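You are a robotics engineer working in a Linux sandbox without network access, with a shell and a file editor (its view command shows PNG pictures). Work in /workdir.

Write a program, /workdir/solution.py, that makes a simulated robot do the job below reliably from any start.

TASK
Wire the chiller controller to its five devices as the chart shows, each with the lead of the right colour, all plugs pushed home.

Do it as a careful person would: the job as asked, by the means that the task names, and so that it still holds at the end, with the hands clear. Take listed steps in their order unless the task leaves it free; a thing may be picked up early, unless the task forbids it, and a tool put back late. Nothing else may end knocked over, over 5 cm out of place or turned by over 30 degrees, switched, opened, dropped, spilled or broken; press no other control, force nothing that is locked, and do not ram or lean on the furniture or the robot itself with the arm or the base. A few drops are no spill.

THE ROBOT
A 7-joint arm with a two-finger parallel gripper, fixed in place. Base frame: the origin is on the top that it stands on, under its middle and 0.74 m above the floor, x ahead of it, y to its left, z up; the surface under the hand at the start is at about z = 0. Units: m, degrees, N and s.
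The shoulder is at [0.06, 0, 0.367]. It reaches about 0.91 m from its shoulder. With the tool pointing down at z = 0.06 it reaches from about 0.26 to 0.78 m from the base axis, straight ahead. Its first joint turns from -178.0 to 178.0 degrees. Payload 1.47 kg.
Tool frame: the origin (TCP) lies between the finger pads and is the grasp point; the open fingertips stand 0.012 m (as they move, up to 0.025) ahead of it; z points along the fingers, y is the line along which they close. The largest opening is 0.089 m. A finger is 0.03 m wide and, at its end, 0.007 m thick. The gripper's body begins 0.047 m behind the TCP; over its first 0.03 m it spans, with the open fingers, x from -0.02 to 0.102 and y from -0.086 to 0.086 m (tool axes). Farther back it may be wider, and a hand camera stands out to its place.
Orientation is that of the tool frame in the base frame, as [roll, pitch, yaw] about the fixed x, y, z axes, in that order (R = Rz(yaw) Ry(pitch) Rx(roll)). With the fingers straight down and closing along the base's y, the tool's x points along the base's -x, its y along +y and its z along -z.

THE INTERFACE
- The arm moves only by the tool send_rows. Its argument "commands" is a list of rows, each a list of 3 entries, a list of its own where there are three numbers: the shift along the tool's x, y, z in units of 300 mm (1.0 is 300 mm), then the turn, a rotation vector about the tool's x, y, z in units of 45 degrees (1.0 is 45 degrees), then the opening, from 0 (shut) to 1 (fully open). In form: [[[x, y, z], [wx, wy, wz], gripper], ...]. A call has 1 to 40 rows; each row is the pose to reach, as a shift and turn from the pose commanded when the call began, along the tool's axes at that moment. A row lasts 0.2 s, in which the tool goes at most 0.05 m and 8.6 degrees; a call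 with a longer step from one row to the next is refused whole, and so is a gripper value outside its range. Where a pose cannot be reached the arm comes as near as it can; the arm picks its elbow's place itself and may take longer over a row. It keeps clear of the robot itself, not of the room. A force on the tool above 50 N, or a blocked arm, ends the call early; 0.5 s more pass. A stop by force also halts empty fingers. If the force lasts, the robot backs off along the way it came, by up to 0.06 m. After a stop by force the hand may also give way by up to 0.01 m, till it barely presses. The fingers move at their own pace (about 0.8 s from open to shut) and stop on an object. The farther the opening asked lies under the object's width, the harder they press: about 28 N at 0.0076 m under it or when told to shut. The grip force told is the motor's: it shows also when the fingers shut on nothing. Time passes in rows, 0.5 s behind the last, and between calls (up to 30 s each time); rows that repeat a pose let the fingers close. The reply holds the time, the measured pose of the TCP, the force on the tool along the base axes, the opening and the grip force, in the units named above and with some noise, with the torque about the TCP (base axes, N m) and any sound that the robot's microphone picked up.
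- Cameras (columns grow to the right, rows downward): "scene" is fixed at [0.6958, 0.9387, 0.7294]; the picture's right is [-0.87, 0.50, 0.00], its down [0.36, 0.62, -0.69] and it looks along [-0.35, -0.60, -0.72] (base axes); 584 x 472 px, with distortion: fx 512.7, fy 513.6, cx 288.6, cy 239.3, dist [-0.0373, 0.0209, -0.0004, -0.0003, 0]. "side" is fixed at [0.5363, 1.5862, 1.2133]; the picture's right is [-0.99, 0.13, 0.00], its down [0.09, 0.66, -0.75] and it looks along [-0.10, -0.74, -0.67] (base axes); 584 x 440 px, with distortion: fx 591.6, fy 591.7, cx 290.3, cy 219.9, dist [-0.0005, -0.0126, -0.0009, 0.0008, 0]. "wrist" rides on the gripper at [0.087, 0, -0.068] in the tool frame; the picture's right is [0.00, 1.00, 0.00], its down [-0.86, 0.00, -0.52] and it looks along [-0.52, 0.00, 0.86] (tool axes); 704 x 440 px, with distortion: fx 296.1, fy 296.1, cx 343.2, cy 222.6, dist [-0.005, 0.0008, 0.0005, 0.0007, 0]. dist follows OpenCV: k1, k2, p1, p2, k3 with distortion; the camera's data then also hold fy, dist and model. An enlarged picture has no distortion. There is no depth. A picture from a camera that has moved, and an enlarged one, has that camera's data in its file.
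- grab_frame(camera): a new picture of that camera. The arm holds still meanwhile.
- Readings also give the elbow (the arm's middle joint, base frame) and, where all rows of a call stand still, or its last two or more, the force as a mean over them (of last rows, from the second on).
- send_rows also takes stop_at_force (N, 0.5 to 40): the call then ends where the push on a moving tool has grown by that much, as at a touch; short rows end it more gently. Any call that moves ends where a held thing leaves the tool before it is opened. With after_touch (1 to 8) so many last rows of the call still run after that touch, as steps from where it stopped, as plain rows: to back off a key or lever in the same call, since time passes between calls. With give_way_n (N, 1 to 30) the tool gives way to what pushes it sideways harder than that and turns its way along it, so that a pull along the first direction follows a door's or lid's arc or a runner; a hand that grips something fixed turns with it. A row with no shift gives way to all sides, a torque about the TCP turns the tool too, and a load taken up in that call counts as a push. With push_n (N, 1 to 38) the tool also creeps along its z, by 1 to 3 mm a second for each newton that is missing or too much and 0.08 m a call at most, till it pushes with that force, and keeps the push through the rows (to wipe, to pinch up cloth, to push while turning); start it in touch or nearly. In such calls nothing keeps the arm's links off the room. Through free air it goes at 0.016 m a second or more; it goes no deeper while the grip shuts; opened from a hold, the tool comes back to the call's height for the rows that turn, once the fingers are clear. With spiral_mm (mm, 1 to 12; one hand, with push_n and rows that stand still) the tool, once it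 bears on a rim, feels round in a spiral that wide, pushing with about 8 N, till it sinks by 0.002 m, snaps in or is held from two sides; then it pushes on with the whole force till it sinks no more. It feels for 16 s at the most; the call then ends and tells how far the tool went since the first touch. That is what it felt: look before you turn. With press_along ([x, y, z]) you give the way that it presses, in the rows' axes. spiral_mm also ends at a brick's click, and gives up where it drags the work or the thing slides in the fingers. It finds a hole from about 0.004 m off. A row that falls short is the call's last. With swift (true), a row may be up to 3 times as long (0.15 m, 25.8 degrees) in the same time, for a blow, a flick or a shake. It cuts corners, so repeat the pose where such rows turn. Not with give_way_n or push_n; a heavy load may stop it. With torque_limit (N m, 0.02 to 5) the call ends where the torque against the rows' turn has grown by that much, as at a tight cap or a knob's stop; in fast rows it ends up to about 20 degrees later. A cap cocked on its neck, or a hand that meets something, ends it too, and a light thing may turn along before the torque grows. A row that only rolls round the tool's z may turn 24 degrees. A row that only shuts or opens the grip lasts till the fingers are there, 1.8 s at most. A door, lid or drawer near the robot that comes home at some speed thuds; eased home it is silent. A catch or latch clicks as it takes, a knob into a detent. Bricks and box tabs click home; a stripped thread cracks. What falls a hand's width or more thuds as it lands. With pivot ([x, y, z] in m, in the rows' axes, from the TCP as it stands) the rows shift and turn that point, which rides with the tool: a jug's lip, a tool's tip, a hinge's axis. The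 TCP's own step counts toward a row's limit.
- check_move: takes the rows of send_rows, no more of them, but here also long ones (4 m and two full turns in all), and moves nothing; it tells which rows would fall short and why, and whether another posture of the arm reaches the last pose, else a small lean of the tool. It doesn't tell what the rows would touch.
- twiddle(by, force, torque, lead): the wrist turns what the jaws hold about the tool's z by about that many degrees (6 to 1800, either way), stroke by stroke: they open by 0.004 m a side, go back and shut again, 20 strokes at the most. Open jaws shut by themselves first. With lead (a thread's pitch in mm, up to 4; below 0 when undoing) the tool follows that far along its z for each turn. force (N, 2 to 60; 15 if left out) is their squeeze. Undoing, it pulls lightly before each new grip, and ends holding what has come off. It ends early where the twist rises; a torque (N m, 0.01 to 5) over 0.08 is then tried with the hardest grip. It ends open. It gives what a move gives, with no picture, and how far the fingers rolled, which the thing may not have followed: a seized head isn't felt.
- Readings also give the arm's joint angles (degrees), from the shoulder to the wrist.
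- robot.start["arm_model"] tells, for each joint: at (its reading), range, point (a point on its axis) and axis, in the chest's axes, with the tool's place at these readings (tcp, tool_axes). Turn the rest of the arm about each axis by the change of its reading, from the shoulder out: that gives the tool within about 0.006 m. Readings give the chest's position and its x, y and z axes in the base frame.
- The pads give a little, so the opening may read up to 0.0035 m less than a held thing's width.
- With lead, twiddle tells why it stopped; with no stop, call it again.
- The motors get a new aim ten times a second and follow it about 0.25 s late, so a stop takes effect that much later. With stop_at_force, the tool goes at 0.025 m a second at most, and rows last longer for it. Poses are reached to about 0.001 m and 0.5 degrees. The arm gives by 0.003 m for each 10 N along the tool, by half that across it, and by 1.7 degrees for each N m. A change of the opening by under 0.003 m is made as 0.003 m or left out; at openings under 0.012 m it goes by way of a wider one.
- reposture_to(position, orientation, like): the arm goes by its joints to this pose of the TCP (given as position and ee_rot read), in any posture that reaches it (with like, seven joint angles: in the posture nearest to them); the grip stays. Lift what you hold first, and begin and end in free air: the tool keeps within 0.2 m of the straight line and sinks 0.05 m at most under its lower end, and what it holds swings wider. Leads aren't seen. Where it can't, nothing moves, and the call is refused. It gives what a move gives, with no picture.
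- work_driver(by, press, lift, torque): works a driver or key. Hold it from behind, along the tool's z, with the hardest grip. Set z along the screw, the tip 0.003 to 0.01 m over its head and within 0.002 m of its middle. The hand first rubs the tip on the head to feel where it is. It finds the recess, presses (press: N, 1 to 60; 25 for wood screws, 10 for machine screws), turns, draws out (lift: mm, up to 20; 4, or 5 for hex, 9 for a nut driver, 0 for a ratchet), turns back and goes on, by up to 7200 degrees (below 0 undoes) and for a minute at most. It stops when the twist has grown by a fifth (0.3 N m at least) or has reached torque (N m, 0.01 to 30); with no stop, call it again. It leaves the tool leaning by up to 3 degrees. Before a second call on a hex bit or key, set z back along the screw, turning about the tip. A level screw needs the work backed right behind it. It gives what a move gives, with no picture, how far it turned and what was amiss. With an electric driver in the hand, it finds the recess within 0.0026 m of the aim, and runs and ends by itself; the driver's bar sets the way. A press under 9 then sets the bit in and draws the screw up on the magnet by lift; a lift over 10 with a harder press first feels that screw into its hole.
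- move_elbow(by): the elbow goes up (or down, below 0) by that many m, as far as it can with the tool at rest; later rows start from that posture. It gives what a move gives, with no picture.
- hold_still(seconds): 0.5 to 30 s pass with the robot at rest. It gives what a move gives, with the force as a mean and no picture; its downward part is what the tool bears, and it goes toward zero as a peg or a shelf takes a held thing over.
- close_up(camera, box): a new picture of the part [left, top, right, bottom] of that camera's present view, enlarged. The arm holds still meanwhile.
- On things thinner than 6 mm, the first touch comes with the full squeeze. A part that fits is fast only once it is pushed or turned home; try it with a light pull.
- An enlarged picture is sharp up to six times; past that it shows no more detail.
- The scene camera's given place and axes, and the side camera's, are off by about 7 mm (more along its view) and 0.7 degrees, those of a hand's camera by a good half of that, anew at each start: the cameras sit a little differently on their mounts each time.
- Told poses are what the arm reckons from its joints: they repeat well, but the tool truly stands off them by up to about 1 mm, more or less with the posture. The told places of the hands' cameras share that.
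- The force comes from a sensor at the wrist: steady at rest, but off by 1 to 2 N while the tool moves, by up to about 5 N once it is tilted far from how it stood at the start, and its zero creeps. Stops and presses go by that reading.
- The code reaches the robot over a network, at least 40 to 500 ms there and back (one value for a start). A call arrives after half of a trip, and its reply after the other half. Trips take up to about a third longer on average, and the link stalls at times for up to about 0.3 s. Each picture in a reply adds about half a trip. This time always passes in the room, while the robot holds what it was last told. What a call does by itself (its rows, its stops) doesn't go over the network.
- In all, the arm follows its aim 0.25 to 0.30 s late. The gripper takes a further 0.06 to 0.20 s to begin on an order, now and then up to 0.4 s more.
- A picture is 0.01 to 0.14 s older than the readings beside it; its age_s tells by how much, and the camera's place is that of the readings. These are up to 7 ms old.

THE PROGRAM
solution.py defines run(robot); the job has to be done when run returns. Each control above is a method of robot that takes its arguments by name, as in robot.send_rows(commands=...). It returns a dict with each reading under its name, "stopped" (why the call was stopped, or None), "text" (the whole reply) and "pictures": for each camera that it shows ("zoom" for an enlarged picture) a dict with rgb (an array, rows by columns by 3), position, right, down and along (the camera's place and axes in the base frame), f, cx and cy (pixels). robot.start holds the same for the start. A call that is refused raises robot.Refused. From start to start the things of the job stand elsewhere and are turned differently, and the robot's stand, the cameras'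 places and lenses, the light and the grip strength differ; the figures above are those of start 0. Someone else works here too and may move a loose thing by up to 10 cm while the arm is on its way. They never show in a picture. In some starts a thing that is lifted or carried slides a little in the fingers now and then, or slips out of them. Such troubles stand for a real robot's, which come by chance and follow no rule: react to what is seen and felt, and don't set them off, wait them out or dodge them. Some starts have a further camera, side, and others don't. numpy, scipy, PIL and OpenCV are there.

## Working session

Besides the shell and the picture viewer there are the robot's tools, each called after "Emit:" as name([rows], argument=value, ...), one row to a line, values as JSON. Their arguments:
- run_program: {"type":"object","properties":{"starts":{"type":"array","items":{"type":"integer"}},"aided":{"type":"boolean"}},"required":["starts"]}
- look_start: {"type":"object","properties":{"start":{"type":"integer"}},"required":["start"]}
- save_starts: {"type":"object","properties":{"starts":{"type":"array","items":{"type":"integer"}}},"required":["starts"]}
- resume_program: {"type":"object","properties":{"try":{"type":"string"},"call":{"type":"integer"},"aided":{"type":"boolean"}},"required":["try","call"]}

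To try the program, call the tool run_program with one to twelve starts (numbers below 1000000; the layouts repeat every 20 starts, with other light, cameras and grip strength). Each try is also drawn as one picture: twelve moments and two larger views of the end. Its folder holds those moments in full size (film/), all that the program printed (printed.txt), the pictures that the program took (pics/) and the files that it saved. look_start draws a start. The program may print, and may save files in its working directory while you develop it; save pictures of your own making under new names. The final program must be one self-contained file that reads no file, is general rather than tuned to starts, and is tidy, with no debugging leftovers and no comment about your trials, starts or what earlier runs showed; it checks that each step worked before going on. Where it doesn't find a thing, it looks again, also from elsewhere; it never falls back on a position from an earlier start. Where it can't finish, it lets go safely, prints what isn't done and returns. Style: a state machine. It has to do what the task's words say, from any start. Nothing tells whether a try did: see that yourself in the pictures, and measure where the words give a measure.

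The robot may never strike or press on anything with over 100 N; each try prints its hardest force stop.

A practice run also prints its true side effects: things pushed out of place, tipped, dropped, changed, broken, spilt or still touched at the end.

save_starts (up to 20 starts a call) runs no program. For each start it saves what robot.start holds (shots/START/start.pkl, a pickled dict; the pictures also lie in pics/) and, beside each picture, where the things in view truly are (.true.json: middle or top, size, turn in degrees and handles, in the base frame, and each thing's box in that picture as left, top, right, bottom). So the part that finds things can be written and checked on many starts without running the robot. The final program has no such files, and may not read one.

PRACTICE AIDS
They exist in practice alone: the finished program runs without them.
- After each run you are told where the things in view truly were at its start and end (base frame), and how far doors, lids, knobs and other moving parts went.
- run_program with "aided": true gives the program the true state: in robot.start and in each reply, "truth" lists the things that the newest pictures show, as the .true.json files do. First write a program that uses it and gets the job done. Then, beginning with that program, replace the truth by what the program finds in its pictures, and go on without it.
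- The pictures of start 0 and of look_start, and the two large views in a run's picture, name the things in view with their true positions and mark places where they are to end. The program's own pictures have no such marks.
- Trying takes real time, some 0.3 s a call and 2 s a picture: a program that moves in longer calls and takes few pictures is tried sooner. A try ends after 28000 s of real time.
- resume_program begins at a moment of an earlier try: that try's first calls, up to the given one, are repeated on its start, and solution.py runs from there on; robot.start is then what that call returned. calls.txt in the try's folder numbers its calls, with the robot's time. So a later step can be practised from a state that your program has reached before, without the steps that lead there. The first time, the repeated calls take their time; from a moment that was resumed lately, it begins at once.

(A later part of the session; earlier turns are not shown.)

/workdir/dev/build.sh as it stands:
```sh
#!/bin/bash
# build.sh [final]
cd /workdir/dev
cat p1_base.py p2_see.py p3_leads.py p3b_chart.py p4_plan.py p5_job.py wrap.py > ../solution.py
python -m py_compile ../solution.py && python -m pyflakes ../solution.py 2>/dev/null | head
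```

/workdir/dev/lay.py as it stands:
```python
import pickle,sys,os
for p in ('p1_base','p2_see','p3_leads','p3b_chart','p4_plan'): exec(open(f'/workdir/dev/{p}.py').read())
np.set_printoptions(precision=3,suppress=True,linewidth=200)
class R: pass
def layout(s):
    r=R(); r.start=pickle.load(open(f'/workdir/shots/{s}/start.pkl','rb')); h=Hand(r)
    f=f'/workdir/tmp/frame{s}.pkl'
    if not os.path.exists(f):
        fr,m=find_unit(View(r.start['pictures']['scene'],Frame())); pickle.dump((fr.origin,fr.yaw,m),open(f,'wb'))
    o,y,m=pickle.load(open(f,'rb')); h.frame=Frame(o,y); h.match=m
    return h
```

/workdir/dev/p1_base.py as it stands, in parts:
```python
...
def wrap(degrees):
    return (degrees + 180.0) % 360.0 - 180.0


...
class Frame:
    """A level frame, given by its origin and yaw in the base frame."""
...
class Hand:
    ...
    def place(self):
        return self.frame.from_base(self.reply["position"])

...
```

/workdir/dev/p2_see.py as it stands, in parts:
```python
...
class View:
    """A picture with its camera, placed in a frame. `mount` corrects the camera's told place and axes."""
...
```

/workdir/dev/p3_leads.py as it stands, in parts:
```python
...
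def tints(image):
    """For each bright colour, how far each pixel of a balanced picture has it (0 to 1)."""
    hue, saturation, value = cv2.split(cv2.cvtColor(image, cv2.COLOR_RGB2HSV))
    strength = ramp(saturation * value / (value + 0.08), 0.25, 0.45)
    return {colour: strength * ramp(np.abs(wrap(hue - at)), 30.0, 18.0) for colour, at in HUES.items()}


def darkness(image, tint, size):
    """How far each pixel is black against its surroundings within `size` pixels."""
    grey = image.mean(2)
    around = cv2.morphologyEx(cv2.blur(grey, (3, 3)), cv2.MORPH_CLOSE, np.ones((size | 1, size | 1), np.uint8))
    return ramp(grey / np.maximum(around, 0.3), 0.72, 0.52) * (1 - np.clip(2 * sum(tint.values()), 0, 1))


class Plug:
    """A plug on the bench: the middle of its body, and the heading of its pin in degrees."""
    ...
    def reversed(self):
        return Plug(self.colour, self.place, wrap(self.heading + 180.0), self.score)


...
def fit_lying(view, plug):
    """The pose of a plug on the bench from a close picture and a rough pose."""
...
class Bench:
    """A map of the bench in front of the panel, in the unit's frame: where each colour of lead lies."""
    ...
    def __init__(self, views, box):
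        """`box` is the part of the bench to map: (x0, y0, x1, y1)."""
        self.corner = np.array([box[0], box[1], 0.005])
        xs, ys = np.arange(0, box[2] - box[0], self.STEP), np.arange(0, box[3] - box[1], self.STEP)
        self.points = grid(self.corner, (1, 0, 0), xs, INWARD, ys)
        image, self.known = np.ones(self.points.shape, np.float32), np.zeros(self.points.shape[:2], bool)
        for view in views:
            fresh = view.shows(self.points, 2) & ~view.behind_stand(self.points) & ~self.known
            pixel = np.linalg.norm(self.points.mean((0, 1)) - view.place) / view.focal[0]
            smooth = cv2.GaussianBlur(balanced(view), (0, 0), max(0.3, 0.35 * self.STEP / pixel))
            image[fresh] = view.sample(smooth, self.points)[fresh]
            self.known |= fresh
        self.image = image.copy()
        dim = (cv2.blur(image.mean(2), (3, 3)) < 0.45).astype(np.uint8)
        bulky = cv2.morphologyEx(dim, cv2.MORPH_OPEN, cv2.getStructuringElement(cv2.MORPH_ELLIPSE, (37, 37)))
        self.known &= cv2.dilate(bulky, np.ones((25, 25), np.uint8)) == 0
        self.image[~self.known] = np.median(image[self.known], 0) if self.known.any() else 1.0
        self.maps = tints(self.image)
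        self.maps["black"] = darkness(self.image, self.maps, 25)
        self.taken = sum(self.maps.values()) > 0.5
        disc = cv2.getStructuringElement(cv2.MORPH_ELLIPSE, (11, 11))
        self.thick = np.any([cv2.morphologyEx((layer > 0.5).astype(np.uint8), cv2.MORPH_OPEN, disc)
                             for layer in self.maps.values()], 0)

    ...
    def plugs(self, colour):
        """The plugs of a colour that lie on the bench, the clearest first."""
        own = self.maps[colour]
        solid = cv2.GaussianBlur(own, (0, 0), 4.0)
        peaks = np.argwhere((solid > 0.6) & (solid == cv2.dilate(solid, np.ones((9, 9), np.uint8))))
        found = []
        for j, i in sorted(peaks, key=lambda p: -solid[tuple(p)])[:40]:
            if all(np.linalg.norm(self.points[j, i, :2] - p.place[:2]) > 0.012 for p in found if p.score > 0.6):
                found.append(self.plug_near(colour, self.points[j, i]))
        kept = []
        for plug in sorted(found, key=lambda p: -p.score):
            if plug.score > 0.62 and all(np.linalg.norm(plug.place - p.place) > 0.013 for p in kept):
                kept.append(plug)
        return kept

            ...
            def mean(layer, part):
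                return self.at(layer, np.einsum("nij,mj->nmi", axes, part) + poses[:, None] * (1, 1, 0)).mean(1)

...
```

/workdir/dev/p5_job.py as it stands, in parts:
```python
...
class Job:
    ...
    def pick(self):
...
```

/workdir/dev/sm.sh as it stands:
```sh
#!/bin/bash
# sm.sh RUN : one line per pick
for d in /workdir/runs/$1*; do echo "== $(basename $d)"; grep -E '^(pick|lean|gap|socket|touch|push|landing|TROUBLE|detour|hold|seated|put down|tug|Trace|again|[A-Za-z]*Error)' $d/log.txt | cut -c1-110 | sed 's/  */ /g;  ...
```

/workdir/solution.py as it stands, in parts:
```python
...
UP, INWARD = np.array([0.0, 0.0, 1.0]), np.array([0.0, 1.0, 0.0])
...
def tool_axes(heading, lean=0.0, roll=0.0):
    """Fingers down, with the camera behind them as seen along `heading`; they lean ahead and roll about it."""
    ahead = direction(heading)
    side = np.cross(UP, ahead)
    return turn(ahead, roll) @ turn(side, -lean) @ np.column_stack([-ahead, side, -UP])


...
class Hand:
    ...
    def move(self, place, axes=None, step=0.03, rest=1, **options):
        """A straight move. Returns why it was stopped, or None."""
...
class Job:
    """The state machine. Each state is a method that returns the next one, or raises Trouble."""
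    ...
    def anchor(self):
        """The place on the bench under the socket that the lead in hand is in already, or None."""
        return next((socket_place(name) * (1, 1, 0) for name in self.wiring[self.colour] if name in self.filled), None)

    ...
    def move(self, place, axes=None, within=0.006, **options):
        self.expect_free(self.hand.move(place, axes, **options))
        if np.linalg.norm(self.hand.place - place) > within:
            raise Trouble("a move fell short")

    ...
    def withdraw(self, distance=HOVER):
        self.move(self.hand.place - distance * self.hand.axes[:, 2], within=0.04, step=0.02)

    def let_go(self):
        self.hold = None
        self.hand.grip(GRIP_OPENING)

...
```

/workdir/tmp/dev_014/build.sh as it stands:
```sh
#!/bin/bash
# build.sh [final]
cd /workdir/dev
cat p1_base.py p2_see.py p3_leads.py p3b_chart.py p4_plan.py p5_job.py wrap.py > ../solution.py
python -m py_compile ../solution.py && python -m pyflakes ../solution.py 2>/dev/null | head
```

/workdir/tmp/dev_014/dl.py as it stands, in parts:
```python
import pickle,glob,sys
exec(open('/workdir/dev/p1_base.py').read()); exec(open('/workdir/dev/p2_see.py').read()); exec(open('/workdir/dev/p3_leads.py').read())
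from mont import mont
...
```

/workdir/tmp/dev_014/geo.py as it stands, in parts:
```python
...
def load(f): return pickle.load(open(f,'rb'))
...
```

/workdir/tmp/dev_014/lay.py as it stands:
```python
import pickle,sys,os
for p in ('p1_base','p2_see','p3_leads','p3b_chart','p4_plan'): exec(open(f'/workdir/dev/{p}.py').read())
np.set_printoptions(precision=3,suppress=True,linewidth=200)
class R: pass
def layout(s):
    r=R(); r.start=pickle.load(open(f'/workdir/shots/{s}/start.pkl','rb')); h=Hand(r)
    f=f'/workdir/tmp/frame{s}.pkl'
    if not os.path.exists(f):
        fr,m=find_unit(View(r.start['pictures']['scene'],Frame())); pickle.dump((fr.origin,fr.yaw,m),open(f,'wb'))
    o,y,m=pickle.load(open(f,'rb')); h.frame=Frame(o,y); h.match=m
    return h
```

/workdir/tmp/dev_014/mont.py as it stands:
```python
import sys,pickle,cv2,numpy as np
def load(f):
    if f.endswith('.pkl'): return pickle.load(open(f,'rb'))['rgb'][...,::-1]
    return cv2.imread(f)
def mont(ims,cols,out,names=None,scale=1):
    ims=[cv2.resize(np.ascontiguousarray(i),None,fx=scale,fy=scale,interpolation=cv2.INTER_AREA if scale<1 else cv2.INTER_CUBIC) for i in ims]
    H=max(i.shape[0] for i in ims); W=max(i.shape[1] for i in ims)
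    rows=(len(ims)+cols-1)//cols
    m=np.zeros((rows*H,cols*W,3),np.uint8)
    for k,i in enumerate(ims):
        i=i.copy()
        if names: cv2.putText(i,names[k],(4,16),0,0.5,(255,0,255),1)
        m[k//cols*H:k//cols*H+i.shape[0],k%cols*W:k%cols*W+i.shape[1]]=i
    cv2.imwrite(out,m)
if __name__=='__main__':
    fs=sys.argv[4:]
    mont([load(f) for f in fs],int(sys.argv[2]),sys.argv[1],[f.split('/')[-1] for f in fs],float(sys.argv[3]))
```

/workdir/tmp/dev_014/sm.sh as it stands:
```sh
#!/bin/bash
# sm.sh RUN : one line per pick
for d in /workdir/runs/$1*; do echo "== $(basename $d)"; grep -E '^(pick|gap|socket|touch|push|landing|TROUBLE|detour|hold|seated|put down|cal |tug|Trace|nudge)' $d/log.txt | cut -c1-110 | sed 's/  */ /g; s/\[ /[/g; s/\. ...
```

View /workdir/tmp/m.png

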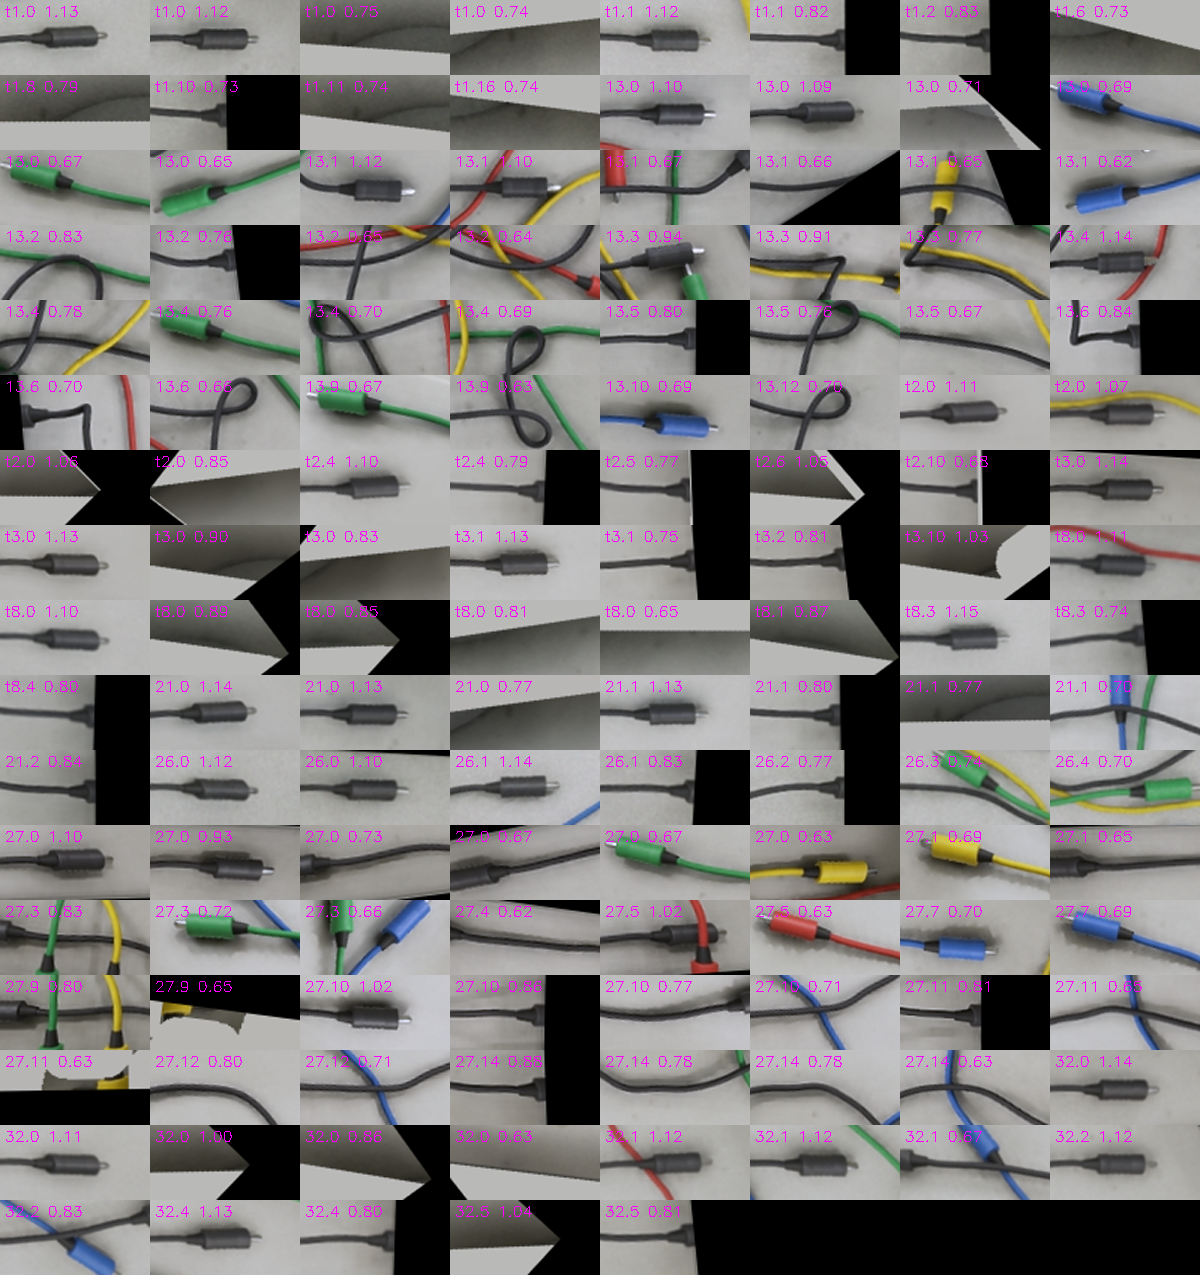

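```bash
cd /workdir; python - <<'E'
s=open('dev/p3_leads.py').read()
s=s.replace('''        self.image[~self.known] = np.median(image[self.known], 0) if self.known.any() else 1.0
        self.maps = tints(self.image)
        self.maps["black"] = darkness(self.image, self.maps, 25)
''','''        self.image = image * self.known[..., None]
        self.maps = tints(self.image)
        self.maps["black"] = darkness(self.image, self.maps, 25) * self.known
''').replace('''        self.image = image.copy()
''','').replace("image, self.known = np.ones(self.points.shape, np.float32)","image, self.known = np.zeros(self.points.shape, np.float32)")
s=s.replace("dim = (cv2.blur(image.mean(2), (3, 3)) < 0.45).astype(np.uint8)","dim = ((cv2.blur(image.mean(2), (3, 3)) < 0.45) & self.known).astype(np.uint8)")
s=s.replace('''        kept = []
        for plug in sorted(found, key=lambda p: -p.score):
            if plug.score > 0.62 and''','''        kept, enough = [], 0.87 if colour == "black" else 0.62
        for plug in sorted(found, key=lambda p: -p.score):
            if plug.score > enough and''')
s=s.replace("for p in found if p.score > 0.6)","for p in found if p.score > 0.9)")
open('dev/p3_leads.py','w').write(s)
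E
time python dev/t8.py; cat > dev/t9.py <<'E'
exec(open('/workdir/dev/lay.py').read())
import glob
for f in sorted(glob.glob('/workdir/runs/01[478]_*/k*pick.pkl')):
    d=pickle.load(open(f,'rb'))
    if d['plug'][0]!='black': continue
    view=View(d['picture'],Frame(*d['frame']),d['mount']); plug=Plug(*d['plug'])
    near = Bench([view], np.r_[plug.place[:2] - 0.06, plug.place[:2] + 0.06])
    g=[o for o in near.plugs('black') if np.linalg.norm(o.place-plug.place)<.025][:1]
    print(f[14:-9],[round(x.score,2) for x in g],*[f'{x.score:.2f}/h{wrap(x.heading-plug.heading):.0f}/{np.linalg.norm(x.place-plug.place)*1000:.0f}' for x in (fit_lying(view,q) for q in g+[plug,plug.reversed()])])
E
python dev/t9.py
```

```text
014_start1/k002 [np.float64(1.16)] 0.63/h-2/4 0.63/h-2/4 0.30/h-180/8
014_start1/k007 [np.float64(1.14)] 0.58/h-2/2 0.58/h-2/2 0.27/h-180/6
014_start13/k002 [np.float64(0.9)] 0.25/h173/11 0.60/h-1/1 0.25/h173/11
014_start13/k005 [np.float64(0.99)] 0.57/h-6/4 0.56/h-6/4 0.24/h176/1
014_start13/k010 [np.float64(0.99)] 0.50/h4/6 0.50/h4/6 0.27/h177/18
014_start13/k023 [np.float64(1.15)] 0.60/h4/2 0.60/h4/2 0.27/h-174/6
014_start2/k021 [np.float64(1.14)] 0.62/h-0/1 0.62/h-0/1 0.29/h-175/3
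014_start2/k026 [np.float64(1.14)] 0.58/h-2/1 0.58/h-2/1 0.26/h-178/12
014_start3/k002 [np.float64(1.14)] 0.61/h-1/2 0.61/h-1/2 0.28/h-176/4
014_start3/k007 [np.float64(1.14)] 0.65/h-1/2 0.64/h-1/2 0.30/h-179/4
017_start8/k013 [np.float64(1.15)] 0.71/h-1/5 0.71/h-1/5 0.34/h-180/8
017_start8/k018 [np.float64(1.14)] 0.64/h1/3 0.64/h1/3 0.31/h-178/6
018_start21/k002 [np.float64(1.16)] 0.65/h-1/2 0.65/h-1/2 0.30/h-176/6
018_start21/k007 [np.float64(1.16)] 0.60/h-1/0 0.59/h-1/0 0.28/h-176/12
018_start26/k002 [np.float64(1.15)] 0.65/h-1/1 0.64/h-1/1 0.29/h172/13
018_start26/k007 [np.float64(1.15)] 0.67/h2/1 0.67/h2/1 0.30/h-176/4
018_start27/k042 [np.float64(0.91)] 0.29/h-169/17 0.46/h-2/7 0.30/h175/17
018_start27/k047 [np.float64(1.15)] 0.40/h-165/16 0.34/h18/12 0.40/h-165/16
018_start27/k049 [np.float64(1.07)] 0.52/h-1/1 0.52/h-1/1 0.25/h167/16
018_start32/k002 [np.float64(1.17)] 0.62/h-1/3 0.62/h-1/3 0.27/h-176/7
018_start32/k015 [np.float64(1.14)] 0.58/h-0/1 0.58/h-0/1 0.27/h174/12
018_start32/k020 [np.float64(1.15)] 0.61/h1/3 0.61/h1/3 0.27/h-174/6
real	0m29.431s
user	0m29.350s
sys	0m0.544s
```

View /workdir/tmp/m.png

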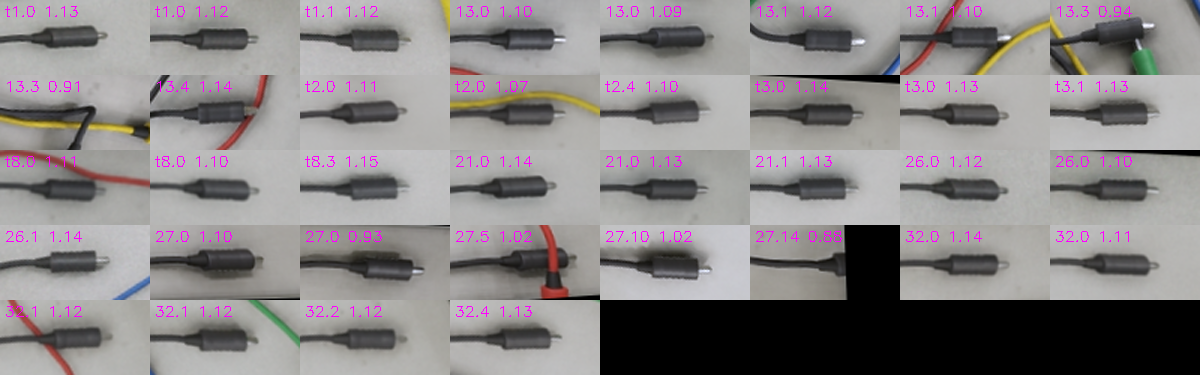

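```bash
cd /workdir; sed -i 's/kept, enough = \[\], 0.87 if/kept, enough = [], 0.85 if/' dev/p3_leads.py; cat > dev/hack_edge.py <<'E'

DONE = set()
_pick = Job.pick
def pick(self):
    nxt = _pick(self)
    if nxt == self.line_up and self.colour not in DONE:
        DONE.add(self.colour); h = self.hand; a = self.anchor()
        p = np.array([a[0] + (0.1 if a[0] < -0.25 else 0.0), -0.372, 0.035])
        if self.colour == 'green': p = np.array([0.07, -0.30, 0.05]); p = np.array([-0.13, -0.028, 0.03])
        hd = -50 if self.colour != 'green' else 180
        h.move(p + 0.07 * UP, tool_axes(hd, 0 if a[0] > -0.25 else 20), step=0.01, stop_at_force=5)
        h.move(np.r_[h.place[:2], p[2] + (0.04 if self.colour == 'green' else 0)], step=0.01, stop_at_force=3)
        self.let_go(); self.withdraw()
        return self.survey
    return nxt
Job.pick = pick
E
dev/build.sh; cat dev/hack_edge.py >> solution.py
```

```text
(no output)
```

Emit:
run_program(starts=[1])

```text
start 1: the program ran to its end; ended at 1102 s after 540 calls; force stops 0; side effects: none; picture: runs/019_start1/film.png
truly, at the start (base frame, m): red lead middle [0.344, 0.204, 0.005]; red plug middle [0.53, 0.319, 0.007], turned -59.0 degrees; red plug middle [0.17, 0.071, 0.007], turned 133.0 degrees; blue lead middle [0.319, 0.21, 0.007]; blue plug middle [0.435, 0.398, 0.007], turned -32.0 degrees; blue plug middle [0.212, 0.019, 0.007], turned 155.0 degrees; black lead middle [0.498, 0.271, 0.003]; black plug middle [0.659, 0.421, 0.007], turned -48.0 degrees; black plug middle [0.334, 0.124, 0.007], turned 132.0 degrees; green lead middle [0.406, 0.337, 0.003]; green plug middle [0.553, 0.501, 0.007], turned -42.0 degrees; green plug middle [0.259, 0.174, 0.007], turned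 138.0 degrees; yellow lead middle [0.439, 0.285, 0.005]; yellow plug middle [0.604, 0.424, 0.007], turned 139.0 degrees; yellow plug middle [0.239, 0.219, 0.008], turned -100.0 degrees
truly, at the end (base frame, m): red lead middle [0.564, 0.408, 0.017]; red plug middle [0.714, 0.411, 0.04], turned 22.0 degrees; red plug middle [0.562, 0.259, 0.039], turned -142.0 degrees; blue lead middle [0.474, 0.322, 0.027]; blue plug middle [0.625, 0.324, 0.04], turned -132.0 degrees; blue plug middle [0.504, 0.202, 0.041], turned -131.0 degrees; black lead middle [0.387, 0.233, 0.016]; black plug middle [0.393, 0.09, 0.039], turned 39.0 degrees; black plug middle [0.533, 0.23, 0.039], turned -142.0 degrees; green lead middle [0.314, 0.166, 0.034]; green plug middle [0.449, 0.145, 0.04], turned 48.0 degrees; green plug middle [0.34, 0.037, 0.04], turned 45.0 degrees; yellow lead middle [0.31, 0.139, 0.023]; yellow plug middle [0.476, 0.173, 0.041], turned 42.0 degrees; yellow plug middle [0.281, -0.023, 0.04], turned -135.0 degrees
pick: the fingers came down on something
line_up: the plug has left the fingers
All five leads are wired and pushed home.
```

```bash
cd /workdir; ls dev; wc -l dev/p*.py; python dev/an.py 019; dev/sm.sh 019
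```

```text
an.py
ba0.py
ba1.py
build.sh
dl.py
e1.py
e2.py
e3.py
e4.py
e5.py
e6.py
e7.py
e8.py
e9.py
explib.py
geo.py
hack_edge.py
ih.py
kin.py
km.sh
lay.py
lg.sh
mont.py
p1_base.py
p2_see.py
p3_leads.py
p3b_chart.py
p4_plan.py
p5_job.py
rig0.py
rigs.pkl
sm.sh
t1.py
t2.py
t3.py
t4.py
t5.py
t6.py
t7.py
t8.py
t9.py
top0.py
wrap.py
  232 dev/p1_base.py
  156 dev/p2_see.py
  249 dev/p3_leads.py
   66 dev/p3b_chart.py
  145 dev/p4_plan.py
  497 dev/p5_job.py
 1345 total
== 019_start1 match [0.86, 0.71] chart [0.97, 0.88] miny -320 snap<=27 n10 seat -15.2 F 15.5
    k004 socket 2 None
    k008 black tug black at [ -57. -319.] to [-188. -176.] h-96 swing -34 way 0.31 lean 0 0
    k010 black lean 30 0 -1
    k011 black put down [170. -80.]
    k023 pick  #175 ['out of reach, approached as far as the arm can: row 5 (row 5: the arm is stretched; short by 0.017
    k024 red tug red at [-268. -322.] to [-143. -181.] h-79 swing 29 way 0.32 lean 0 -6
    k036 yellow landed [201.0, -270.0] for [141.0, -250.0]
    k037 yellow tug yellow at [ 24. -322.] to [-110. -179.] h-87 swing -43 way 0.31 lean 0 0
    k039 yellow lean 0 0 -1
    k050 blue tug blue at [-189. -319.] to [ -23. -177.] h-95 swing 45 way 0.31 lean 0 0
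    k062 green landed [209.0, -320.0] for [167.0, -266.0]
    k064 green lean 30 0 1
    k064 green TROUBLE the fingers came down on something
    k065 green tug green at [ -89. -153.] to [-150. -102.] h116 swing 88 way 0.34 lean 0 0
    k067 pick green at [ -16. -129.] h68 moved [-1. -2.] s 0.62 0.62 0.33
    k067 pick  #470 ['stopped in row 2: the held thing left the tool; the commanded pose is now the measured one']
    k067 green TROUBLE the plug has left the fingers
== 019_start1
pick black at [176 -81] h-4 moved [-5 -1] s 0.61 0.61 0.27;lean 0 0 1;gap 0.8 w 13.7;landing [74 -234];hold -4.0 18.0 0 -> -4.5 18.7 -1.2 s0.66;socket 2 None;touch -22.0 -18.9 bias 0.2 ;push 17 -18.2 SNAP;seated 2 -14.3 s0.41
black at [107 -256] h31 moved [-3 -0] s 0.59 0.59 0.26;lean 0 0 1;gap 0.7 w 14.0;tug black at [-57 -319] to [-188 -176] h-96 swing -34 way 0.31 lean 0 0;gap 0.7 w 3.1
black at [-344 -288] h-138 moved [6 5] s 0.61 0.61 0.28;lean 30 0 -1;gap 0.5 w 13.7;hold -3.5 27.6 30 -> -3.4 27.5 30.4 s0.63;put down [170 -80]
black at [184 -82] h78 moved [-0 1] s 0.61 0.61 0.27;lean 0 0 1;gap 0.5 w 13.3;hold -4.0 18.0 0 -> -5.5 18.5 5.3 s0.65;socket TEMP [0 -0.1];touch -20.2 -18.0 bias -0.2 ;push 17 -23.9 ;push 22 -19.5 SNAP;seated TEMP -14.0 s0.35
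red at [-100 -79] h165 moved [1 -0] s 0.91 0.91 0.47;lean 0 0 1;gap 3.2 w 13.7;landing [-101 -267];hold -4.0 19.6 0 -> -5.4 20.4 -1.4 s0.93;socket PUMP [-0 0.5];touch -20.5 -17.6 bias -0.3 ;push 17 -18.2 SNAP;seated PUMP -13.7 s0.89
red at [-85 -270] h20 moved [1 1] s 0.91 0.91 0.47;lean 0 0 1;gap 0.7 w 14.0;tug red at [-268 -322] to [-143 -181] h-79 swing 29 way 0.32 lean 0 -6;gap 0.4 w 3.1
red at [-36 -315] h-49 moved [-2 1] s 0.91 0.91 0.47;lean 0 0 1;gap 0.6 w 13.7;hold -4.0 18.0 0 -> -5.1 19.4 -3.5 s0.92;socket 1 [0.3 0.6];touch -22.2 -19.7 bias -0.0 ;push 17 -22.2 ;push 22 -21.2 ;push 27 -17.1 SNAP;seated 1 -14.6 s0.86
yellow at [-233 -83] h178 moved [3 2] s 0.93 0.93 0.47;lean 0 0 1;gap 0.9 w 14.0;landing [141 -250];hold -4.0 18.0 0 -> -3.8 18.0 -1.8 s0.91;socket 4 [0.4 0.2];touch -22.8 -20.0 bias 0.1 ;push 17 -22.4 ;push 22 -17.7 SNAP;seated 4 -14.3 s0.87
yellow at [201 -270] h25 moved [-2 -0] s 0.94 0.94 0.45;lean 0 0 1;gap 0.6 w 13.7;tug yellow at [24 -322] to [-110 -179] h-87 swing -43 way 0.31 lean 0 0;gap 0.7 w 3.1
yellow at [-199 -308] h-122 moved [1 4] s 0.92 0.92 0.47;lean 0 0 -1;gap 0.7 w 14.0;hold -4.0 18.0 0 -> -5.5 18.4 -0.2 s0.90;socket FAN [-0.2 0 ];touch -23.1 -20.2 bias 0.2 ;push 17 -24.6 ;push 22 -20.3 SNAP;seated FAN -14.6 s0.87
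blue at [-86 -208] h-176 moved [-1 1] s 0.87 0.87 0.41;lean 0 0 1;gap 3.8 w 13.7;landing [49 -245];hold -4.0 19.9 0 -> -4.7 22.8 -5.1 s0.88;socket FLOW [-0.1 0.5];touch -21.3 -18.7 bias -0.1 ;push 17 -16.0 SNAP;seated FLOW -14.0 s0.84
blue at [59 -244] h31 moved [0 0] s 0.90 0.90 0.47;lean 0 0 1;gap 0.7 w 13.7;tug blue at [-189 -319] to [-23 -177] h-95 swing 45 way 0.31 lean 0 0;gap 0.6 w 3.1
blue at [116 -305] h-19 moved [-2 1] s 0.89 0.89 0.47;lean 0 0 1;gap 0.5 w 14.0;hold -4.0 18.0 0 -> -4.9 18.9 -0.6 s0.88;socket 3 [0.1 0 ];touch -22.2 -19.8 bias -0.2 ;push 17 -23.3 ;push 22 -18.5 SNAP;seated 3 -14.3 s0.88
green at [-229 -208] h-180 moved [1 2] s 0.74 0.74 0.40;lean 0 0 1;gap 0.8 w 14.0;landing [167 -266];hold -4.0 18.0 0 -> -4.8 18.4 -1.3 s0.75;socket 5 [-0 0];touch -20.9 -18.7 bias -0.1 ;push 17 -18.6 SNAP;seated 5 -14.3 s0.82
green at [209 -320] h6 moved [-2 2] s 0.79 0.79 0.47;lean 0 0 1;gap 0.7 w 13.7
green at [-93 -48] h89 moved [3 -1] s 0.66 0.66 0.40;lean 30 0 1;TROUBLE the fingers came down on something;tug green at [-89 -153] to [-150 -102] h116 swing 88 way 0.34 lean 0 0;gap 0.5 w 3.1
green at [-16 -129] h68 moved [-1 -2] s 0.62 0.62 0.33;lean 0 0 1;gap 5.2 w 13.7;TROUBLE the plug has left the fingers
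green at [117 -135] h169 moved [-6 1] s 0.76 0.76 0.40;lean 0 0 1;gap 4.9 w 13.3;hold -4.0 20.4 0 -> -4.2 20.4 -2.7 s0.77;socket VALVE [-0.1 -0.1];touch -21.2 -17.4 bias 0.1 ;push 17 -17.3 SNAP;seated VALVE -14.3 s0.79;seated PUMP -14.6 s0.88;seated FLOW -14.9 s0.73;seated 1 -15.2 s0.90;seated 2 -13.7 s0.41;seated 3 -14.3 s0.77;seated 4 -14.3 s0.69;seated 5 -14.3 s0.84;seated TEMP -14.0 s0.35;seated VALVE -14.3 s0.84;seated FAN -14.9 s0.88;
```

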